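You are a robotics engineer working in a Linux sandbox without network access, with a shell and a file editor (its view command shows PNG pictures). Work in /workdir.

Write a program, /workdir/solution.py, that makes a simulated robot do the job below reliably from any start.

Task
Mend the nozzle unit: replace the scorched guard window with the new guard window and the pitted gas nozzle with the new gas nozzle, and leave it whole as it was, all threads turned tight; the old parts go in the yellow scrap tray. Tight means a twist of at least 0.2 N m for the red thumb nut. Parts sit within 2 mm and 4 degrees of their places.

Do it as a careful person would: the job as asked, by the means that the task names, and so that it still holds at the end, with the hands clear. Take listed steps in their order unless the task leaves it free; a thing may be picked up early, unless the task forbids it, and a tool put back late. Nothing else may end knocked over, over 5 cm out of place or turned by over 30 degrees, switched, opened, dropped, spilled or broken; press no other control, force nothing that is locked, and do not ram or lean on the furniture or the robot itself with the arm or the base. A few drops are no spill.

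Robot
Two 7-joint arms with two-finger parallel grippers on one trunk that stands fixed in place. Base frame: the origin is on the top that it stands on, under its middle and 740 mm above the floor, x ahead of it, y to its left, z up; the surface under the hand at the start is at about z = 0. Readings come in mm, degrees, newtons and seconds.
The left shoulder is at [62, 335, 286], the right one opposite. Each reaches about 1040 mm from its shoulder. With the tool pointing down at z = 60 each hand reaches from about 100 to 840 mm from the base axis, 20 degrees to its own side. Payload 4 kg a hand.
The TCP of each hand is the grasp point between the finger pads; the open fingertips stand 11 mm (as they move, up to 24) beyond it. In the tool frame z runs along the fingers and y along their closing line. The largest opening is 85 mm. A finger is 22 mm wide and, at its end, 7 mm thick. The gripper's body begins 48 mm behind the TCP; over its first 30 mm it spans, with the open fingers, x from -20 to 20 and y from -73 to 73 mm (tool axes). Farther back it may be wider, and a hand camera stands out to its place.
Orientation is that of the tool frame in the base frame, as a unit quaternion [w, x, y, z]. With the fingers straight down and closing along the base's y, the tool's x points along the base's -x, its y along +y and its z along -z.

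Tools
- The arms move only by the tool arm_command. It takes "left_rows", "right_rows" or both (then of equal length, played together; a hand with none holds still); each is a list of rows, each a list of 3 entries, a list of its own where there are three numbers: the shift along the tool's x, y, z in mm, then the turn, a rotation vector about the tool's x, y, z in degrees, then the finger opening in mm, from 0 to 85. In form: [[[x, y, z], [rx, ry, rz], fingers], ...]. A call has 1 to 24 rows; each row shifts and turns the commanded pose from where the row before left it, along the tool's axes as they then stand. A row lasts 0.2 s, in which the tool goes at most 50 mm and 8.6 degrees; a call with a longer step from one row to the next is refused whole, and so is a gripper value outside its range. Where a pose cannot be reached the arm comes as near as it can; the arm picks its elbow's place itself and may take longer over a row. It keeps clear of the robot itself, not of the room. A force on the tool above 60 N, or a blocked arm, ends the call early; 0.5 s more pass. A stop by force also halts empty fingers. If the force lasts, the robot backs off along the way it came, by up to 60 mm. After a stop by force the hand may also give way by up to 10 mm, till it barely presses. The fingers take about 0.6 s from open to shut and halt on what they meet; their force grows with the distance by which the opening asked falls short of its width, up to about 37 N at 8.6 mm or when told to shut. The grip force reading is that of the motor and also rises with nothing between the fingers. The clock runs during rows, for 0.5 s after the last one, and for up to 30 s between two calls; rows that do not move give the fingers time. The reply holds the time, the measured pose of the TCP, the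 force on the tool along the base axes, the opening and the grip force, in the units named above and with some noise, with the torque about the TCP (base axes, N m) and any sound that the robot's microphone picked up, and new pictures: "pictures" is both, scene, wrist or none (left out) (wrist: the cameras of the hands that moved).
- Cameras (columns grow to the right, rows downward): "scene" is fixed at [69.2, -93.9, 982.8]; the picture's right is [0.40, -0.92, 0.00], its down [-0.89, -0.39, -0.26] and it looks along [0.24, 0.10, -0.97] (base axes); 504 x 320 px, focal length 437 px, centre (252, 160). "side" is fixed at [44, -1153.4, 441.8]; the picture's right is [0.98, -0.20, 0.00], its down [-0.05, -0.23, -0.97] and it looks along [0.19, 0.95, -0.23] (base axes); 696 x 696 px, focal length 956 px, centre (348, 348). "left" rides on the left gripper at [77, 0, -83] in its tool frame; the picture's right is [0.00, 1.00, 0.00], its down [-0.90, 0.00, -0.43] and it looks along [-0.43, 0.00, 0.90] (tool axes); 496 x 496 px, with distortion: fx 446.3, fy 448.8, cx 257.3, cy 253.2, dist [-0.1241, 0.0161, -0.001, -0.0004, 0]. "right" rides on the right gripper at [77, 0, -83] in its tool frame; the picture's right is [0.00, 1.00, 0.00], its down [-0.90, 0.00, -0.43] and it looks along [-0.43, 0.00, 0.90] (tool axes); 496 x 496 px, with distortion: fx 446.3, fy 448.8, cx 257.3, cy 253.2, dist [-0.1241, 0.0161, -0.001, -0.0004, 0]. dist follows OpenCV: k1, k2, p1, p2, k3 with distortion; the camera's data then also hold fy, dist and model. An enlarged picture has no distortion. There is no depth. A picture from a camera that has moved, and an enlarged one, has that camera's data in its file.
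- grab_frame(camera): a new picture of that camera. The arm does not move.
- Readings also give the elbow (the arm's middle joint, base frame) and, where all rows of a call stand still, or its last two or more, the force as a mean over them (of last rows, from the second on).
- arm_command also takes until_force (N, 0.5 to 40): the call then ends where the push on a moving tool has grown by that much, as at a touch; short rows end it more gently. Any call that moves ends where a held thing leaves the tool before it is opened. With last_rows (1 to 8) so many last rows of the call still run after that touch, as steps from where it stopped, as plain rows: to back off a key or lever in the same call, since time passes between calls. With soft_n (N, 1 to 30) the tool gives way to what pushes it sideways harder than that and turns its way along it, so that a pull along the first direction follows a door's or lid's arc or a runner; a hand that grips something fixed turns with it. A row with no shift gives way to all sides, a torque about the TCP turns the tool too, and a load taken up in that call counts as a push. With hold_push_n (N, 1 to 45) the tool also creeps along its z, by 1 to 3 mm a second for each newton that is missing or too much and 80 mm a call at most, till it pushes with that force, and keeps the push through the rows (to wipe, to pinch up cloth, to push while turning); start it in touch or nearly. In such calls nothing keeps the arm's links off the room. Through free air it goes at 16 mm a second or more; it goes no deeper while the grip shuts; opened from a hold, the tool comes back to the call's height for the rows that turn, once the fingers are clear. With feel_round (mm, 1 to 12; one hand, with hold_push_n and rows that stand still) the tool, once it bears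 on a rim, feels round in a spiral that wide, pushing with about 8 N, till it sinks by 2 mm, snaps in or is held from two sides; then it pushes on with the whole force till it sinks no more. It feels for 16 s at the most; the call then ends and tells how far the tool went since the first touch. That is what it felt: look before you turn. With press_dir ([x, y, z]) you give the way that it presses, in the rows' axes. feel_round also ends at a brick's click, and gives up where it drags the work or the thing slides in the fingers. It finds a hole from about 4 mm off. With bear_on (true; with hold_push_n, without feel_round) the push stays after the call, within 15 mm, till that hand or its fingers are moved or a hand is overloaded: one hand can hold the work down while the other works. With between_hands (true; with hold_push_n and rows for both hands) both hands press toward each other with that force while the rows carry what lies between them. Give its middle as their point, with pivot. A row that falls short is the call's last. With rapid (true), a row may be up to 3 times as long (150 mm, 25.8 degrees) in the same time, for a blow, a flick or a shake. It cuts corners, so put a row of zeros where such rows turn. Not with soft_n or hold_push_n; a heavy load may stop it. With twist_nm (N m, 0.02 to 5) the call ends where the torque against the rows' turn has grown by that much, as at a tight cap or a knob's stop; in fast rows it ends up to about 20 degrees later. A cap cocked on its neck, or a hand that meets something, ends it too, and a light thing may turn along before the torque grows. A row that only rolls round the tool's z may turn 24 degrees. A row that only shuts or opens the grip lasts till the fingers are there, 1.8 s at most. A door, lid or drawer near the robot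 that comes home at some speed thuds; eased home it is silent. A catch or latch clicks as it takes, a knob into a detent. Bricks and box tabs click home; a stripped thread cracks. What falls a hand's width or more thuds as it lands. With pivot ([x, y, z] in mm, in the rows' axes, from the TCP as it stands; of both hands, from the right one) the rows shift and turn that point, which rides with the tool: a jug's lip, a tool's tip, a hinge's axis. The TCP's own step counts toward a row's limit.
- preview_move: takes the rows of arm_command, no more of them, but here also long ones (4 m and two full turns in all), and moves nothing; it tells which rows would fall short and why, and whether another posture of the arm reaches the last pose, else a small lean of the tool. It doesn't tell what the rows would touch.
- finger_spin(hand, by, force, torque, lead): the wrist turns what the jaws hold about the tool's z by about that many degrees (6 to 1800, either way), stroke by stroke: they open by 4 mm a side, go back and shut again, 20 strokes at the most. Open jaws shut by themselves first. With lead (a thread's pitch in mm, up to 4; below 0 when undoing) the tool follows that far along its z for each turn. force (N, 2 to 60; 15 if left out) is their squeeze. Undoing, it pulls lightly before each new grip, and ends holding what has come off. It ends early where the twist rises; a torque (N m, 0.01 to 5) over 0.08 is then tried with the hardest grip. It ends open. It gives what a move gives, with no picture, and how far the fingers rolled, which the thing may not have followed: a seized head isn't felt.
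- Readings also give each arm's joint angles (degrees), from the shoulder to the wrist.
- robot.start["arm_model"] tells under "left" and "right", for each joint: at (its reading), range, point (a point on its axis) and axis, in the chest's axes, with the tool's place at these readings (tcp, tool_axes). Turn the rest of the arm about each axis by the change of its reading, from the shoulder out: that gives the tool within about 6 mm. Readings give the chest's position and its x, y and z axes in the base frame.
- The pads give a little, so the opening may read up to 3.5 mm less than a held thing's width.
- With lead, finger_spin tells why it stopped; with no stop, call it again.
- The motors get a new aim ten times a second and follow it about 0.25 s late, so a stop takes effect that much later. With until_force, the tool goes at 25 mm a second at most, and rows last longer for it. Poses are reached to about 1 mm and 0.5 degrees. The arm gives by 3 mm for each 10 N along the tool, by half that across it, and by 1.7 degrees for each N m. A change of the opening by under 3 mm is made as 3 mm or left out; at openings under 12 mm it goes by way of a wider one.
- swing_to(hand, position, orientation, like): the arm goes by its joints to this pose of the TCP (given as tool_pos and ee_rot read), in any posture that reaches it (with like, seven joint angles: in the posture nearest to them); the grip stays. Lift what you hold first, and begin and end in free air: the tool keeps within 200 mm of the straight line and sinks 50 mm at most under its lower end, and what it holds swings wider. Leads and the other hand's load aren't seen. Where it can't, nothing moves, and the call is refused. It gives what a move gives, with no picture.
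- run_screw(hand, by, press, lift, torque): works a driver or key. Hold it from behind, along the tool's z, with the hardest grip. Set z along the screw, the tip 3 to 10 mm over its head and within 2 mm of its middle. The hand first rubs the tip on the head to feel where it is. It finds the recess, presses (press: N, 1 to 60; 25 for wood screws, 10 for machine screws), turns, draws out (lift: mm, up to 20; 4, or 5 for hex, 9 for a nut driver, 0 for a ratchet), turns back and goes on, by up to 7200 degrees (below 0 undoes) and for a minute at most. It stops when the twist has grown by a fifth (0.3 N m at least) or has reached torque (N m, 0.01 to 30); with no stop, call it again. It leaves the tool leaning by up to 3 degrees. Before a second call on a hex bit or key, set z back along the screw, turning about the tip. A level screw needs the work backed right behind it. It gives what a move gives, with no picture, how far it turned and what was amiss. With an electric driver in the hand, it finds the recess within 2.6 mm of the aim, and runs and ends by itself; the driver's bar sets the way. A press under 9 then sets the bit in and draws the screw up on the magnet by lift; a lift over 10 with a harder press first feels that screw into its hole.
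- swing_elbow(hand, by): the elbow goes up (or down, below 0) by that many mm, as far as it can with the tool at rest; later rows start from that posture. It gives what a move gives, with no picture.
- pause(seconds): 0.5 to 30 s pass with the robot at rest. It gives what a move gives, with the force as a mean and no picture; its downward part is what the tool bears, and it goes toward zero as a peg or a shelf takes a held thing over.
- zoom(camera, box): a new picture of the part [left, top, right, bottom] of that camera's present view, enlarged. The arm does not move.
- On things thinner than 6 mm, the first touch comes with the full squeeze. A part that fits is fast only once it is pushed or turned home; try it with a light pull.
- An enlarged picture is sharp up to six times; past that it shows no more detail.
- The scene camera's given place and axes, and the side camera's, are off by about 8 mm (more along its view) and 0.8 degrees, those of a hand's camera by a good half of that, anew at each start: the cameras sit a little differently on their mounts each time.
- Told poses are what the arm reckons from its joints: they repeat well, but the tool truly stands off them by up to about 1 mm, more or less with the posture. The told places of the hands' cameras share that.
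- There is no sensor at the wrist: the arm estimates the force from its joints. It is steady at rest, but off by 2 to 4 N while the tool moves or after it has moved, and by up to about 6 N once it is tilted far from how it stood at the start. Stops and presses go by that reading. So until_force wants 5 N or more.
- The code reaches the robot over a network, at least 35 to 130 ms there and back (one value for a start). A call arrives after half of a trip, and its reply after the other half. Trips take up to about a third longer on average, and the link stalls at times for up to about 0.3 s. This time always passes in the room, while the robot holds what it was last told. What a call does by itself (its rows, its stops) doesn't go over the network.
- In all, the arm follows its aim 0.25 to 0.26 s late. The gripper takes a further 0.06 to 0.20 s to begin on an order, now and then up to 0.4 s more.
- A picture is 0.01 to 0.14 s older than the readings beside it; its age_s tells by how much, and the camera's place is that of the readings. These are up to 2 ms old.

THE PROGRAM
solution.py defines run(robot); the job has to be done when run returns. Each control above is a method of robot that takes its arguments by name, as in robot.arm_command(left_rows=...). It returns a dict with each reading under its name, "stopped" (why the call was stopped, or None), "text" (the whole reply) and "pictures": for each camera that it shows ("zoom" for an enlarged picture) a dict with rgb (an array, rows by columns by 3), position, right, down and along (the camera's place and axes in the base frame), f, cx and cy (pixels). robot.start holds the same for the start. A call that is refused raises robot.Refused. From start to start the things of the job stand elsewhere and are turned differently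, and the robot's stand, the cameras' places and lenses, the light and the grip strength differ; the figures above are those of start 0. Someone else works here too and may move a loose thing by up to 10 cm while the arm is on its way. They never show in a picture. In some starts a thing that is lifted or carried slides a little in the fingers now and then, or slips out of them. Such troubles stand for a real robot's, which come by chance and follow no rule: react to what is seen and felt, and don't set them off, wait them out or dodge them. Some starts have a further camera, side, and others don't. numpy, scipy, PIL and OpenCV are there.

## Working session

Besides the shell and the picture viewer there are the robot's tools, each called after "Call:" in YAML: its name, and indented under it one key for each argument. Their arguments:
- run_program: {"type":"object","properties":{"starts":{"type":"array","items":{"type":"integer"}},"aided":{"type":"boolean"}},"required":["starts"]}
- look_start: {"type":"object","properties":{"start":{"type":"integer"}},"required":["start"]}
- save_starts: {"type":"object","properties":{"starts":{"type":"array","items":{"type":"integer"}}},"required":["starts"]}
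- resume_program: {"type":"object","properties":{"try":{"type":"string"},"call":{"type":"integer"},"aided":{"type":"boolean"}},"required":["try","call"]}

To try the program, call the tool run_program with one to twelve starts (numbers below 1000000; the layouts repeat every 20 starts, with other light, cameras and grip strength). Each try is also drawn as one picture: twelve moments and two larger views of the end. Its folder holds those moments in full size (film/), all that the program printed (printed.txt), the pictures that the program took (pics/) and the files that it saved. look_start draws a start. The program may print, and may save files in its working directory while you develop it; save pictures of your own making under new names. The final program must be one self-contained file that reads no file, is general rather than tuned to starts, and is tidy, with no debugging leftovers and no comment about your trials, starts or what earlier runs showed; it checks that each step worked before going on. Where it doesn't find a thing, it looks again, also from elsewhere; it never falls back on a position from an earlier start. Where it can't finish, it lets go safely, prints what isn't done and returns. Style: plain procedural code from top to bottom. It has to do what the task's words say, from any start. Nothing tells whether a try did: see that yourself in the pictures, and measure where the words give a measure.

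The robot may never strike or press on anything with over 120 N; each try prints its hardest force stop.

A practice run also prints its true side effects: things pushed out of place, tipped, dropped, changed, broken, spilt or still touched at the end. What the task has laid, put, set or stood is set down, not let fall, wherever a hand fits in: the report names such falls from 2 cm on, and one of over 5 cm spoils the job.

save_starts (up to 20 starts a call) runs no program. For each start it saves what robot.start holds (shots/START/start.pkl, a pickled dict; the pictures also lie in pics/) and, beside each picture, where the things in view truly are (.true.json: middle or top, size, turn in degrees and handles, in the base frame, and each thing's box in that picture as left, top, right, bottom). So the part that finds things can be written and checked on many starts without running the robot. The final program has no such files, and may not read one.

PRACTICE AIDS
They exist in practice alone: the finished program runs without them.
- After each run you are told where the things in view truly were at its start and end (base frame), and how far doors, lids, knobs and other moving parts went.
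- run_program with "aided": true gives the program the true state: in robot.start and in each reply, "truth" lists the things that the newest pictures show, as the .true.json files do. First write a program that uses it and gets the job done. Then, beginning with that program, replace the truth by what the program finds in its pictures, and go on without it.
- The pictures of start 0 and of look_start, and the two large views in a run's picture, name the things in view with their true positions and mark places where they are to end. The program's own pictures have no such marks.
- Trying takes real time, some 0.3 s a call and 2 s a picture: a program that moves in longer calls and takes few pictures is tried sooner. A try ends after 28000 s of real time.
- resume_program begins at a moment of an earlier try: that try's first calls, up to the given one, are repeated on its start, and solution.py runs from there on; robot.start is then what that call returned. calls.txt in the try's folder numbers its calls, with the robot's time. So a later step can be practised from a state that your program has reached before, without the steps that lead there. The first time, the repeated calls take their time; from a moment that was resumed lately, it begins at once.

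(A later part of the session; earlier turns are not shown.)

```bash
cd /workdir && cat dev/p/f_job*
```

```text
# ---------------------------------------------------------------- planning grips

# The height of a part's foot at which it is free of the unit.
FREE_AT = {"nut": STUD_TOP, "window": 66, "nozzle": 92, "block": STUD_TOP, "retainer": 134}
DOWN = (0, 0, -1)


def grasp(name, lean):
    """The tool's pose in a part's frame, for a grip that leans about the closing line."""
    width, _, tips = GRIPS[kind(name)]
    sine, cosine = np.sin(np.radians(lean)), np.cos(np.radians(lean))
    aside, past = (9 * sine, 0) if abs(lean) <= 30 else (0, 5)
    return (pose(z=tips + abs(11 * sine) - aside * sine + past * cosine, pitch=lean, roll=180)
            @ pose(x=aside, z=past - fingertip(width)))


def held_as(name, grip):
    """The part's pose in the tool's frame; a round part's x axis is taken along the closing line."""
    return inv(grip) @ pose(yaw=np.degrees(np.arctan2(grip[1, 1], grip[0, 1])) * (kind(name) in ROUND))


def hand_points(name):
    width, opening, _ = GRIPS[kind(name)]
    return np.vstack([hull_points(hand_shape(opening)), hull_points(hand_shape(width)[:2])])


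def spins(name, step):
    return np.array([pose(yaw=yaw) for yaw in range(0, 360, step if kind(name) in ROUND else 180)])


def stroke_poses(hand, nut, grip):
    """The tool round a nut, at every 20 degrees of a stroke, from its anticlockwise end."""
    x, y = nut[:2, 3] - arms[hand]["shoulder"][:2]
    middle = np.degrees(np.arctan2(y, x)) - yaw_of(grip)
    return np.array([pose(*nut[:3, 3], yaw=middle + turn) for turn in range(140, -141, -20)]) @ grip


def aside_goals(name):
    """Poses on bare table with room round the part, and their costs."""
    bare = (now["bare table"] > 0) & (height_map(name) == 0)
    room = CELL * cv2.distanceTransform(bare.astype(np.uint8), cv2.DIST_L2, 5)
    x, y = where("stand")[:2, 3]
    spots = [(x + dx, y + dy) for dx in range(-300, 301, 25) for dy in range(-300, 301, 25)]
    goals = np.array([pose(*at, yaw=yaw) for at in spots if pixels(room, cells(np.array(at))) > 35
                      for yaw in ([0] if kind(name) in ROUND else range(0, 180, 30))]).reshape(-1, 4, 4)
    gaps = pixels(room, cells(apply(goals, outline(SHAPES[kind(name)][0], 0, 15)))).min(axis=1)
    costs = 2.5 * np.maximum(55 - gaps, 0) + 0.3 * np.linalg.norm(goals[:, :2, 3] - (x, y), axis=1)
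    costs += 0.4 * np.maximum(160 - goals[:, 0, 3], 0)
    best = [k for k in np.argsort(costs) if gaps[k] > 15][:120:1 if kind(name) not in ROUND else 3]
    return goals[best], costs[best]


def goals_for(name, destination):
    """The poses in which the part may end, and their costs. One that stands on its head is laid down first."""
    if destination == "unit":
        turns = spins(name, 10) if kind(name) in ROUND else pose()[None]
        return where("stand") @ SEATS[name] @ turns, np.zeros(len(turns))
    if destination == "tray":
        spots = [(x, y) for x in (-32, -16, 0, 16, 32) for y in (-18, 0, 18)]
        goals = places["tray"] @ np.array([pose(x, y, TRAY_FLOOR) for x, y in spots])
        costs = np.array([32.0 - abs(x) + abs(y) / 2 for x, y in spots])
    else:
        goals, costs = aside_goals(name)
    may_lie = where(name)[2, 2] < (0.5 if destination == "tray" else -0.5)
    rests = RESTS[kind(name)][:3 if may_lie else 1]
    turns = np.array([turn @ rest for turn in spins(name, 20) for rest in rests])
    return (goals[:, None] @ turns).reshape(-1, 4, 4), np.repeat(costs, len(turns))


def placing_costs(hand, name, in_hand, goals, destination, maps):
    """The cost of bringing a part, held as in_hand, to each of the goals."""
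    points = hand_points(name)
    if destination != "unit":
        points = np.vstack([points, apply(in_hand, hull_points(SHAPES[kind(name)]))])
        return pose_costs(hand, pose(z=1) @ goals @ inv(in_hand), points, maps)
    if angle_between(in_hand[:3, 2], DOWN) > (4 if kind(name) == "nut" else 38):
        return np.full(len(goals), np.inf)
    if kind(name) == "nut":
        tools = stroke_poses(hand, goals[0], inv(in_hand))
        return np.full(len(goals), pose_costs(hand, tools, points, margin_maps(name, *seated)).mean())
    return pose_costs(hand, goals @ inv(in_hand), points, maps)


def plan_grips(name, destination):
    """Ways to grip the part from which it can be taken to the destination: (hand, grasp), best first."""
    T, maps, (goals, goal_costs) = where(name), margin_maps(name), goals_for(name, destination)
    top_end = pose(z=HEIGHTS[kind(name)], roll=180) if T[2, 2] < -0.5 else pose()
    plans = []
    for lean in (0, 15, -15, 30, -30) if upright(T) else (50, -50, 90, -90):
        for hand in arms:
            grasps = spins(name, 10) @ top_end @ grasp(name, lean)
            tools = T @ grasps
            costs = pose_costs(hand, tools, hand_points(name), maps) + 3 * angle_between(tools[:, :3, 2], DOWN)
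            costs += 0.05 * np.abs(wrap(yaw_of(tools) - yaw_of(tool_pose()))) if hand == now["hand"] else 45
            costs[np.abs(tools[:, 2, 1]) > 0.36] = np.inf
            onward = None
            for k in np.argsort(costs)[:18:3] if kind(name) in ROUND else (0, 1):
                if np.isfinite(costs[k]) and (onward is None or kind(name) not in ROUND):
                    placing = placing_costs(hand, name, held_as(name, grasps[k]), goals, destination, maps)
                    onward = np.min(goal_costs + placing, initial=np.inf)
                if np.isfinite(costs[k]) and np.isfinite(onward):
                    plans.append((costs[k] + onward, hand, grasps[k]))
        if plans and min(plan[0] for plan in plans) < 45 + goal_costs.min():
            break
    return [plan[1:] for plan in sorted(plans, key=lambda plan: plan[0])]


# ---------------------------------------------------------------- picking up

def still_there(shot, name, span):
    """Measures a thing anew; False if it is more than span from where it was taken to be."""
    before = where(name)
    if name in seated:
        remeasure_unit(shot)
        return True
    T, merit = measure_resting(shot, name, before, span if name == "tray" else min(span, 4))
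    if T is not None:
        places[name] = T
    if merit < 1.25 and not spot(shot, name, before[:2, 3], 160, beat=merit + 0.05) and T is None:
        rise(50)
        find(name)
        return False
    return distance(before, places[name]) < span and np.linalg.norm(turn_between(before, places[name])) < 2.5 * span


def approach(name, hand, grip):
    """Brings the open fingers round the part, looking on the way. False if that did not work."""
    use(hand)
    set_fingers(GRIPS[kind(name)][1])
    top = apply(where(name), hull_points(SHAPES[kind(name)]))[:, 2].max()
    over = top + 8 - apply(where(name) @ grip, hand_points(name))[:, 2].min()
    if not travel(pose(z=max(over + 35, 65)) @ where(name) @ grip, then=where(name) @ grip):
        return False
    if not still_there(look(), name, 6):
        return False
    if move(pose(z=over) @ where(name) @ grip, 15) and still_there(look(), name, 3):
        unhindered = move(where(name) @ grip, 5, until_force=9)
        if (unhindered or distance(tool_pose(), where(name) @ grip) < 1.5) and still_there(look(), name, 2.5):
            return True
    rise(over)
    return False


def take(name, grip):
    """Notes the part between the shut fingers as held; they have centred it and squared it up."""
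    x, _, z = (inv(tool_pose()) @ where(name) - inv(grip))[:3, 3]
    places.pop(name, None)
    if name in seated:
        seated.remove(name)
    now.update({"held": name, "in hand": pose(x, 0, z) @ held_as(name, grip)})


def let_go(T):
    """Opens the fingers and notes the part as left at T."""
    name, now["held"] = now["held"], None
    places[name] = T
    set_fingers(GRIPS[kind(name)][1])


def draw_back(name):
    """Takes the open hand up from the part and looks where that has come to rest."""
    rise(HEIGHTS[kind(name)] + 50)
    shot = look()
    if back_in_seat(shot, name):
        remeasure_unit(shot)
    elif on_unit(name, places[name]):
        find(name)
    else:
        still_there(shot, name, 4)


def after_slip(name):
    """Lets go of whatever the fingers have shut on instead, and looks for the part and for all it may have hit."""
    print(f"the {name} slipped out of the fingers")
    places[name], now["held"] = pose(*where(name)[:2, 3], yaw=yaw_of(where(name))), None
    play([tool_pose()] * 3)
    if reading("opening") > 11:
        rise(-tool_pose()[2, 3], 3, until_force=6)
    set_fingers(GRIPS[kind(name)][1])
    fell_at = places[name]
    find(name)
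    for other in [other for other in places if other not in (name, "leaflet")]:
        if min(distance(places[other], fell_at), distance(places[other], where(name))) < 130:
            find(other)


def foot_height():
    return where(now["held"])[2, 3]


def measure_held(shot):
    """Updates how the part sits between the fingers. That it has slid down or swung must show clearly."""
    name, tool = now["held"], shot["tool"]
    width, _, tips = GRIPS[kind(name)]
    pads, T = pose(*(tool @ pose(z=fingertip(width) - 4))[:3, 3], yaw=yaw_of(tool)), tool @ now["in hand"]
    best, merit = measure(shot, name, T, pads, (3, 0, 0, 0, 0, 0), (1.5, 0.4, 0.5, 0.2, 1, 0.7))
    to_beat = merit + 0.1
    for slide, swing in product(range(3, min(int(HEIGHTS[kind(name)] - tips), 22), 6), (0, 8)):
        slid, merit = measure(shot, name, pose(z=-slide) @ T, pads, (1.5, 0, 3, 0, swing, 0),
                              (0.4 + swing / 10, 0.4, 10, 0.2, 1 + swing / 2, 0.7))
        if merit > to_beat + 0.005 * swing:
            best, to_beat = slid, merit + 0.03
    if best is not None:
        now["in hand"] = inv(tool) @ best
    return best is not None


def pick(name, destination, misses):
    """Grips and lifts the part. False if it is not in the hand afterwards."""
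    plans = plan_grips(name, destination) or plan_grips(name, "aside")
    if not plans:
        raise RuntimeError(f"neither hand has room to grip the {name}")
    hand, grip = plans[misses // 2 % len(plans)]
    if not approach(name, hand, grip):
        return False
    set_fingers(0)
    if abs(reading("opening") - GRIPS[kind(name)][0] + 1) > 3.5:
        set_fingers(GRIPS[kind(name)][1])
        rise(HEIGHTS[kind(name)] + 10)
        return False
    origin, opening = where(name), reading("opening")
    take(name, grip)
    gripped = now["in hand"]
    rise(15, 10)
    measure_held(look())
    if distance(now["in hand"], gripped) > 5 or reading("opening") < opening - 2:
        print(f"the {name} slid in the fingers and is gripped anew")
        rise(origin[2, 3] - 8 - foot_height(), 2, until_force=6)
        let_go(origin)
        draw_back(name)
        return False
    if on_unit(name, origin) and foot_height() < FREE_AT[kind(name)] + 6:
        rise(FREE_AT[kind(name)] + 8 - foot_height(), 10)
    return True


# ---------------------------------------------------------------- putting down

def hover(name, destination):
    """Carries the held part to above the best goal. Returns that goal, or None."""
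    goals, costs = goals_for(name, destination)
    tools = goals @ inv(now["in hand"])
    costs = costs + placing_costs(now["hand"], name, now["in hand"], goals, destination, margin_maps())
    costs += 0.05 * np.abs(wrap(yaw_of(tools) - yaw_of(tool_pose())))
    if destination == "unit" and kind(name) == "nut":
        tools, costs = stroke_poses(now["hand"], goals[0], inv(now["in hand"]))[:1], costs[:1]
    height = dict(unit=FREE_AT[kind(name)] + 12, tray=100, aside=50)[destination]
    for k in np.argsort(costs)[:12:4]:
        goal = tools[k] @ now["in hand"]
        if np.isfinite(costs[k]) and travel(pose(z=height - goal[2, 3]) @ tools[k], tools[k]):
            return goal
    return None


def lower_onto(goal):
    """Lowers the held part until it bears on something. True if that is at the goal."""
    tool = goal @ inv(now["in hand"])
    if move(pose(z=10) @ tool, 5, until_force=9):
        move(pose(z=-12) @ tool, 3, until_force=6)
    if foot_height() > goal[2, 3] + 4:
        measure_held(look())
    return foot_height() < goal[2, 3] + 4


def tray_stays(shot):
    """Whether the tray is where it was; if not, it and what is in it are located anew."""
    contents = [name for name in places if in_tray(name)]
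    if still_there(shot, "tray", 12):
        return True
    for name in contents:
        spot(shot, name, places["tray"][:2, 3], 160)
    return False


def set_down(name, destination):
    """Sets the held part down in the tray or aside on the table. True if it was let go there."""
    goal = hover(name, destination)
    if goal is None:
        return False
    shot = look()
    measure_held(shot)
    if destination == "tray" and not tray_stays(shot):
        return False
    if not lower_onto(goal):
        cv2.circle(now["bare table"], cells(goal[:3, 3]).astype(int).tolist(), 20, 0, cv2.FILLED)
        rise(40)
        return False
    let_go(goal)
    draw_back(name)
    return True


def line_up(name):
    """Carries the held part over its seat and lines it up there by sight. Returns the goal, or None."""
    goal = hover(name, "unit")
    if goal is None:
        return None
    goal = inv(where("stand")) @ goal
    shot = look()
    if not measure_held(shot):
        return None
    remeasure_unit(shot)
    goal = where("stand") @ goal
    move(pose(z=FREE_AT[kind(name)] + 4 - goal[2, 3]) @ goal @ inv(now["in hand"]), 4, until_force=9)
    return goal


def insert(name):
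    """Seats the held part in the unit, feeling for the way where it catches. True if it was let go there."""
    goal = line_up(name)
    if goal is None:
        return False
    for _ in range(3):
        rise(goal[2, 3] - 10 - foot_height(), 2.5, until_force=9)
        if foot_height() < goal[2, 3] + 1.5:
            break
        play([tool_pose()] * 2, hold_push_n=10, feel_round=3)
    if foot_height() > goal[2, 3] + 2:
        rise(FREE_AT[kind(name)] + 10 - foot_height(), 8)
        return False
    let_go(goal)
    draw_back(name)
    return True


# ---------------------------------------------------------------- the thumb nuts

PITCH, STROKE = 1.25, 280.0
LEAD = PITCH * STROKE / 360


def on_stud(name):
    T = inv(where("stand")) @ where(name)
    return kind(name) == "nut" and T[2, 2] > 0.95 and T[2, 3] > 90 and np.linalg.norm(T[:2, 3] - STUDS, axis=1).min() < 4


def roll(by, advance, **options):
    """Rolls the tool clockwise about its own axis and advances it along that."""
    shares = np.linspace(0, 1, int(np.ceil(abs(by) / 23.5)) + 1)[1:]
    return play([tool_pose() @ pose(z=share * advance, yaw=share * by) for share in shares], **options)


def on_thread():
    """Whether the gripped nut holds against a light pull."""
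    height = tool_pose()[2, 3]
    rise(3.5)
    fast = tool_pose()[2, 3] - height < 1.4
    rise(-3.5)
    return fast


def roll_back(by, height):
    """Opens the fingers and rolls them round the nut, to the given height."""
    set_fingers(36)
    roll(by, tool_pose()[2, 3] - height)
    if abs(tool_pose()[2, 3] - height) > 1.5:
        rise(height - tool_pose()[2, 3])


def unscrew(name):
    """Turns the nut off its stud and lifts it. False if it is not in the hand afterwards."""
    grip, maps = grasp(name, 0), margin_maps(name, *seated)
    costs = {hand: pose_costs(hand, stroke_poses(hand, where(name), grip), hand_points(name), maps).mean()
             + 30 * (hand != now["hand"]) for hand in arms}
    for hand in sorted(costs, key=costs.get):
        start = inv(where(name)) @ stroke_poses(hand, where(name), grip)[-1]
        if np.isfinite(costs[hand]) and approach(name, hand, start):
            break
    else:
        return False
    height, last_height = (where(name) @ grip)[2, 3], STUD_TOP - 0.5 + grip[2, 3]
    for strokes in range(1, 17):
        set_fingers(0)
        roll(-STROKE, -LEAD)
        if strokes >= 4 and not (gripping(name) and on_thread()):
            break
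        roll_back(STROKE, min(height + strokes * LEAD, last_height))
    else:
        raise RuntimeError(f"the {name} does not come off")
    take(name, grip)
    now["in hand"] = held_as(name, grip)
    rise(14, 7)
    return True


def screw_on(name):
    """Starts the held nut on its stud and turns it down tight. True if it was let go there."""
    goal = line_up(name)
    if goal is None:
        return False
    rise(-10, 2, until_force=6)
    roll(STROKE, 0, hold_push_n=5)
    if not on_thread():
        rise(14, 7)
        return False
    height, left = (goal @ grasp(name, 0))[2, 3], foot_height() - goal[2, 3]
    let_go(goal)
    for _ in range(7):
        roll_back(-STROKE, height + max(left, 0))
        set_fingers(0)
        roll(STROKE, np.clip(left, 0, LEAD))
        left -= LEAD
    roll_back(-STROKE / 2, height + 1)
    tight = tighten(height + 1)
    draw_back(name)
    return tight


def tighten(height):
    """Spins the nut on until the wrist feels well over the twist that the task asks for."""
    for _ in range(5):
        now["reply"] = now["robot"].finger_spin(hand=now["hand"], by=300, force=30, torque=0.3, lead=PITCH)
        if "twist" in (now["reply"]["stopped"] or ""):
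            return True
        rise(height - tool_pose()[2, 3])
    return False


# ---------------------------------------------------------------- the job

STEPS = [("first nut", "aside"), ("second nut", "aside"), ("retainer", "aside"), ("old nozzle", "tray"),
         ("block", "aside"), ("old window", "tray"), ("new window", "unit"), ("block", "unit"),
         ("new nozzle", "unit"), ("retainer", "unit"), ("first nut", "unit"), ("second nut", "unit")]


def arrived(name, destination):
    if destination == "aside":
        return name in places and places[name][2, 2] > 0.99 and not on_unit(name, places[name])
    return name in seated if destination == "unit" else in_tray(name)


def put(name, destination):
    if destination != "unit":
        return set_down(name, destination)
    return screw_on(name) if kind(name) == "nut" else insert(name)


def bring(name, destination):
    """Takes the part to the unit, the tray or aside, until it has been set there and is seen to stay.

    A part that can't be put there as it is held is set aside and gripped anew."""
    misses = 0
    for _ in range(16):
        try:
            if not (unscrew(name) if on_stud(name) else pick(name, destination, misses)):
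                misses += 1
                continue
            misses = 0
            for place in [destination] * 2 + ["aside"] * 3:
                if now["held"] and put(name, place) and arrived(name, destination):
                    return
        except Slipped:
            after_slip(name)
        if now["held"]:
            break
    raise RuntimeError(f"the {name} could not be put where it belongs")


def run(robot):
    now.update({"robot": robot, "reply": robot.start, "hand": "right", "held": None, "scene shift": pose()})
    for hand in ("left", "right"):
        base = np.add(robot.start["arm_model"][hand]["point"][0], robot.start["chest position"])
        arms[hand] = dict(shoulder=np.r_[base[:2], robot.start["chest position"][2]], opening=85)
    to_do = list(STEPS)
    try:
        survey()
        while to_do:
            bring(*to_do[0])
            print("done: %s to %s" % to_do.pop(0))
        find("tray")
        for name in ("old nozzle", "old window"):
            find(name)
            if not in_tray(name):
                to_do = [(name, "tray")]
                bring(*to_do[0])
    except (RuntimeError, robot.Refused) as trouble:
        print(f"stopped: {trouble}")
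        print("not done: " + (", ".join("%s to %s" % step for step in to_do) or "the last look into the tray"))
        if now["held"]:
            with suppress(Slipped):
                hover(now["held"], "aside")
                rise(-foot_height() - 15, 4, until_force=7)
            let_go(where(now["held"]))
        rise(70)
    park()
```

```bash
cd /workdir && for f in dev/dbg.py dev/inj.py dev/inj_r.py dev/build.py dev/ed.py dev/fake.py dev/ev.py dev/lg.sh; do echo "#### $f"; cat $f; done; nproc; free -g
```

```text
#### dev/dbg.py


# ================= debug wrapper (development only)
import time as _time, traceback as _tb, pickle as _pk, builtins as _bi
np.set_printoptions(precision=1, suppress=True, linewidth=250)
_LOG = open("log.txt", "w"); _D = [0]; _N = [0]; _TR = {}; _SHOTS = []
_NAMES = {"new window": "new guard window", "old window": "scorched guard window", "new nozzle": "new gas nozzle", "old nozzle": "pitted gas nozzle",
          "block": "cross jet block", "retainer": "nozzle retainer", "first nut": "red thumb nut", "second nut": "red thumb nut", "tray": "yellow scrap tray"}
def _log(*a):
    _LOG.write("%3d %6.1f " % (_N[0], now.get("reply", {}).get("t", 0)) + "  " * _D[0] + " ".join(map(str, a)) + "\n"); _LOG.flush()
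def _s(x):
    if isinstance(x, np.ndarray) and x.shape == (4, 4):
        e = Rotation.from_matrix(x[:3, :3]).as_euler("ZYX", degrees=True)
        return "<%.1f %.1f %.1f|%.1f %.1f %.1f>" % (*x[:3, 3], *e)
    if isinstance(x, dict): return "shot"
    if isinstance(x, (tuple, list)): return "(" + ",".join(_s(y) for y in x[:6]) + (",..%d" % len(x) if len(x) > 6 else "") + ")"
    if isinstance(x, (float, np.floating)): return "%.2f" % x
    return str(x)
def _truth(name, T):
    c = [t for t in _TR.get(_NAMES.get(name), []) if "centre" in t]
    if not c or T is None: return ""
    h = dict(HEIGHTS, tray=30)[kind(name)]; mid = apply(T, np.array([[0, 0, h / 2]]))[0]
    t = min(c, key=lambda t: np.linalg.norm(mid - t["centre"]))
    return "ERR %s yaw %.1f tilt %s" % (mid - t["centre"], 0 if kind(name) in ROUND else wrap(2 * (yaw_of(T) - t["yaw"])) / 2, t.get("tilt"))
def _trace(fname, enter=True, extra=None):
    f = globals()[fname]
    def g(*a, **k):
        if enter: _log(fname, *map(_s, a))
        _D[0] += 1; t0 = _time.process_time()
        try: r = f(*a, **k)
        finally: _D[0] -= 1
        _log("->" if enter else fname + " " + " ".join(_s(x) for x in a[:2]) + " ->", fname if enter else "", _s(r), extra(a, r) if extra else "", "" if enter else "cpu %.1f" % (_time.process_time() - t0))
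        return r
    globals()[fname] = g
for _f in "bring pick approach unscrew screw_on insert line_up set_down find park survey look_over lower_onto hover".split():
    if _f in globals(): _trace(_f)
_trace("measure", False, lambda a, r: _truth(a[1], r[0]) + " raw %.2f" % _FIT[0])
_trace("spot", False, lambda a, r: _s(places.get(a[1])) + _truth(a[1], places.get(a[1])))
_trace("calibrate", True, lambda a, r: _s(inv(arms[a[0]]["told mount"]) @ arms[a[0]].get("mount", np.eye(4))) + _s(arms[a[0]]["unit"]))
_trace("remeasure_unit", False, lambda a, r: _s(where("stand")) + " raw %.2f" % _FIT[0])
_trace("measure_held", False, lambda a, r: _s(inv(now["in hand"])))
_trace("take", False, lambda a, r: _s(inv(now["in hand"])))
for _f in "spot_unit plan_grips still_there on_thread back_in_seat travel".split():
    if _f in globals(): _trace(_f, False)
_FIT = [0]; _fe = fit_edges
def fit_edges(*a, **k):
    r = _fe(*a, **k); _FIT[0] = r[1]; return r
_look = look
def look(*a, **k):
    shot = _look(*a, **k)
    _SHOTS.append(dict(n=_N[0], hand=now["hand"], T=shot["T"], tool=shot["tool"], opening=reading("opening"), held=now["held"], in_hand=now.get("in hand"),
                       places=dict(places), seated=list(seated), unit=arms[now["hand"]].get("unit"), truth=dict(_TR),
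                       pic=dict(now["reply"]["pictures"][now["hand"]], rgb=cv2.imencode(".png", now["reply"]["pictures"][now["hand"]]["rgb"])[1])))
    return shot
def print(*a):
    _log("PRINT", *a)
    if not str(a[0]).startswith("done"): _bi.print("[%d]" % _N[0], *a)
class _Robot:
    def __init__(s, r): s.r = r; s.start = r.start; s.Refused = r.Refused; s.note(r.start)
    def note(s, r):
        new = {}
        for t in r.get("truth") or []: new.setdefault(t["name"], []).append(t)
        _TR.update(new)
    def __getattr__(s, name):
        def call(**k):
            _N[0] += 1
            r = getattr(s.r, name)(**k); s.note(r); h = now["hand"]
            if name == "preview_move":
                if "every row is in reach" not in r["text"]: _log("* preview", r["text"][:400])
            elif h + "_tool_pos" in r:
                now["reply"] = r; rows = k.get(h + "_rows", [])
                _log("*", h[0].upper(), name[:9], len(rows), {a: b for a, b in k.items() if "rows" not in a and a not in ("hand", "position", "orientation")} or "", _s(tool_pose()),
                     "o %.1f" % r[h + "_opening"], "F", np.array(r[h + "_force"]), "Tz %.2f" % r[h + "_wrist_torque"][2], "j7 %.0f" % r[h + "_joint angles"][6], "el %.0f,%.0f,%.0f" % tuple(r[h + "_elbow"]),
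                     "STOP " + str(r["stopped"]) if r["stopped"] else "", " / ".join(l for l in r["text"].split("\n") if any(w in l.lower() for w in ("sound", "heard", "short", "thud", "crack", "felt", "rolled")))[:300])
            else: _log("*", name)
            return r
        return call
_run = run
def run(robot):
    try: _run(_Robot(robot))
    except Exception:
        _log(_tb.format_exc()); _bi.print(_tb.format_exc()[-700:])
    _bi.print("t=%.0f calls=%d cpu=%.0f" % (now["reply"]["t"], _N[0], _time.process_time()))
    _pk.dump(_SHOTS, open("shots.pkl", "wb"))
#### dev/inj.py

# ================= fault injection (development only): opens the fingers on the way, to exercise the recovery
_RNG = []; _PLAN = {}
_play = play; _bring = bring
def bring(name, destination):
    if not _RNG: _RNG.append(np.random.default_rng(int(abs(where("stand")[0, 3] * 1000))))
    _PLAN.clear()
    if _RNG[0].random() < _P.get(kind(name), 0): _PLAN["share"] = _RNG[0].uniform(0.05, 1)
    return _bring(name, destination)
_travel = travel
def travel(goal, then=None):
    _PLAN["on"] = bool(now["held"])
    try: return _travel(goal, then)
    finally: _PLAN["on"] = False
def play(poses, **options):
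    if _PLAN.get("on") and "share" in _PLAN and now["held"]:
        k = max(1, int(min(len(poses), 21) * _PLAN.pop("share"))); h = now["hand"]; z = [0, 0, 0]
        rows = rows_through(poses[:k + 2]) + [[z, z, 0]]
        for row in rows[k - 1:]: row[2] = min(reading("opening") + 8, 85)
        now["robot"].arm_command(**{h + "_rows": rows})
        _log("PRINT INJECT", now["held"], _s(poses[k - 1] @ now["in hand"]))
        now["robot"].arm_command(**{h + "_rows": [[z, z, 0]]})
        raise Slipped
    return _play(poses, **options)
#### dev/inj_r.py
_P = dict(retainer=1)
STEPS[2:] = [("retainer", "aside"), ("retainer", "unit")] * 3
_find = find
def find(name):
    if len([1 for l in open("log.txt") if "PRINT done" in l]) >= len(STEPS): raise RuntimeError("end of test")
    _find(name)
#### dev/build.py
import sys,glob
s=''.join(open(f).read() for f in sorted(glob.glob('/workdir/dev/p/*.py')))
if len(sys.argv)>1: s+=''.join(open('/workdir/dev/'+f).read() for f in sys.argv[1:])
open('/workdir/solution.py','w').write(s); print(len(s.split('\n')),'lines')
#### dev/ed.py
def sub(path, old, new):
    path='/workdir/dev/p/'+dict(A='a_head',B='b_shapes',C='c_vision',D='d_world',E='e_motion',F='f_job')[path]+'.py'
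    s=open(path).read(); assert s.count(old)==1,(path,old[:70],s.count(old)); open(path,'w').write(s.replace(old,new))
#### dev/fake.py
import sys,pickle,json,glob,time
exec(''.join(open(f).read() for f in sorted(glob.glob('/workdir/dev/p/*.py'))))
np.set_printoptions(precision=0,suppress=True,linewidth=200)
class R:
    class Refused(Exception): pass
    def __init__(s,st):
        s.start=st; s.r=dict(st,stopped=None); s.t=0; s.calls=0; s.pics=0; s.T={}
        for h in('left','right'):
            q=st[h+'_ee_rot']; T=pose(*st[h+'_tool_pos']); T[:3,:3]=Rotation.from_quat([*q[1:],q[0]]).as_matrix(); s.T[h]=T
    def preview_move(s,**k): return dict(text='every row is in reach')
    def finger_spin(s,**k): return dict(s.r,stopped="twist")
    def swing_elbow(s,**k): return s.r
    def swing_to(s,**k): return s.r
    def arm_command(s,left_rows=None,right_rows=None,until_force=None,**k):
        h='left' if left_rows else 'right'; rows=left_rows or right_rows; s.calls+=1; s.t+=0.7; stop=None
        assert len(rows)<=24
        for p,r,o in rows:
            assert np.linalg.norm(p)<=50 and (np.linalg.norm(r)<=8.6 or (r[0]==0==r[1] and abs(r[2])<=24)),(p,r)
            D=pose(*p); D[:3,:3]=Rotation.from_rotvec(r,degrees=True).as_matrix(); s.T[h]=s.T[h]@D; s.t+=0.2
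            d,b,ro=posture(h,s.T[h][None])
            if not(250<d[0]<730 and b[0]<116 and abs(ro[0])<172): print('     !! reach',h,s.T[h][:3,3],d,b,ro)
        T=s.T[h]; j=list(s.r[h+'_joint angles']); j[6]=posture(h,T[None])[2][0]*(1 if h=='right' else -1)
        s.r=dict(s.r); s.r.update({h+'_tool_pos':T[:3,3].copy(),h+'_ee_rot':np.roll(Rotation.from_matrix(T[:3,:3]).as_quat(),1),h+'_joint angles':j,h+'_opening':max(o,W[0]),h+'_wrist_torque':[0,0,.3]})
        return s.r
W=[26]
def look(): now['robot'].pics+=1; return dict(tool=tool_pose())
def still_there(sh,n,s): return True
def measure_held(s): return True
def remeasure_unit(s): pass
def back_in_seat(s,n):
    if places[n][2,3]<50: return False
    del places[n]; seated.append(n); return True
def find(n): pass
def on_thread():
    C[0]+=1; return now['held'] is not None or C[0]%4!=0
C=[0]
_ap=approach
def approach(name,hand,grip):
    W[0]=GRIPS[kind(name)][0]-1; C[0]=0; r=_ap(name,hand,grip); T=tool_pose(); e=Rotation.from_matrix(T[:3,:3]).as_euler('ZYX',degrees=True)
    OUT.append(f"{name[:5]}{name[-3:]} {hand[0].upper()} {e[0]:.0f}/{e[1]:.0f}"); return r
_lg=let_go
def let_go(G):
    n=now['held']; T=tool_pose(); _lg(G)
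    OUT[-1]+=f">{places[n][0,3]:.0f},{places[n][1,3]:.0f} {yaw_of(T):.0f}"
def calibrate(hand,g):
    use(hand); views,costs=views_of(hand,[*g[:2,3],70],225); rolls=posture(hand,views)[2]
    for roll in sorted((-115, 0, 115), key=lambda roll: roll * (1 if hand == "left" else -1)):
        k=np.argmin(np.abs(rolls-roll)+1e3*np.isinf(costs)); travel(views[k])
        if abs(rolls[k]-roll)>15: print('   calib roll',hand,roll,rolls[k])
    return True
def look_at_scene():
    park(); p=now['robot'].start['pictures']['scene']; return make_shot(p,camera_pose(p))
def spot_unit(*a): t=TR['nozzle retainer']; return pose(*t['centre'][:2],yaw=t['yaw'])
_spot=spot
def spot(shot,name,*a,**k):
    if name=='tray' and name in places: return True
    t=TR.get({'leaflet':'nozzle unit leaflet','tray':'yellow scrap tray','new window':'new guard window','new nozzle':'new gas nozzle'}[name])
    if t is None: return _spot(shot,name,*a,**k)
    places[name]=pose(*t['centre'][:2],yaw=t['yaw'])@(pose(0,-29.5,132.5,roll=63) if name=='leaflet' else pose()); return True
_lo=lower_onto
def lower_onto(g): move(g@inv(now['in hand'])); return True
import builtins
def print(*a):
    if not str(a[0]).startswith('done'): builtins.print(*a)
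for i in map(int,sys.argv[1:]):
    st=pickle.load(open(f'/workdir/shots/{i}/start.pkl','rb')); TR={}; OUT=[]
    for f in sorted(glob.glob(f'/workdir/shots/{i}/pics/*.true.json')):
        for t in json.load(open(f))['things']:
            if 'centre' in t: TR[t['name']]=t
    now.clear(); arms.clear(); places.clear(); seated.clear(); r=R(st); t0=time.time(); run(r)
    print(i,f't={r.t:.0f} calls={r.calls} pics={r.pics} cpu={time.time()-t0:.0f}',' | '.join(OUT))
#### dev/ev.py
import sys,re,glob,numpy as np
for d in sorted(glob.glob(f'/workdir/runs/{sys.argv[1]}_start*'),key=lambda d:int(d.split('start')[1])):
    L=open(d+'/log.txt').read().split('\n'); ev=[]; el=[]; name=''; spins=[]; dest=''; ndone=0
    for l in L:
        w=l.split()
        if len(w)<3: continue
        if w[2]=='bring': name=''.join(x[:3] for x in w[3:-1]); dest=w[-1]
        if 'PRINT done' in l: ndone+=1
        m=re.search(r'el (-?\d+),(-?\d+),(-?\d+)',l)
        if m: el.append(int(m[3]))
        t=None
        if re.search(r'-> (approach|insert|set_down|screw_on|calibrate|lower_onto|lift_off) False',l): t=w[3][:5]+'F'
        if 'feel_round' in l: t='feel'
        if '* preview' in l: t='short'
        if w[2]=='find' and ndone<12: t='find'
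        if 'PRINT' in l and 'done' not in l: t='"'+' '.join(w[3:7])+'"'
        if 'measure_held' in l and 'False' in l: t='heldF'
        if 'back_in_seat' in l and 'False' in l and dest=='unit' and ndone<12: t='seatF'
        if 'STOP' in l and not re.search('changed by as much|twist at the wrist|felt|feel',l): t='STOP:'+l.split('STOP')[1].split(':',1)[-1][:30]
        if 'heard' in l: t=(t or '')+'+'+l.split('heard:')[1][:8].strip()
        if 'finger_sp' in l:
            m=re.search(r'rolled: (-?[\d.]+)',l); spins.append((m[1][:-2] if m else '?')+('T' if 'twist at' in l else '-'))
        if t: ev.append(f'{w[0]}:{name}:{t}')
    print(d.split('_')[-1],'el',min(el),'spin',','.join(spins),'|',' '.join(ev)[:int(sys.argv[2]) if len(sys.argv)>2 else 420])
#### dev/lg.sh
#!/bin/bash
# usage: lg.sh run from to  -- compact log
awk -v a=$2 -v b=$3 '$1>=a && $1<=b' runs/$1/log.txt | grep -v -E "travel <.*True|still_there.*True|remeasure_unit|-> (park|bring|hover|lower_onto True|approach True|pick True|set_down True)|pictures| park$|swing_elb|plan_grips|PRINT done" | sed -E 's/arm_comma //; s/ +/ /g; s/cpu [0-9.]+//; s/\x27//g; s/STOP stopped in row ([0-9]+) \((left|right) hand\): the force on the tool changed by as much.*/TOUCH\1/; s/ (-?179\.[0-9]|-?180\.0)>/>/g; s/until_force/uf/; s/^ ?([0-9]+) [0-9.]+/\1/' | cut -c1-${4:-170}
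2
               total        used        free      shared  buff/cache   available
Mem:               3           0           3           0           0           3
Swap:              0           0           0
```

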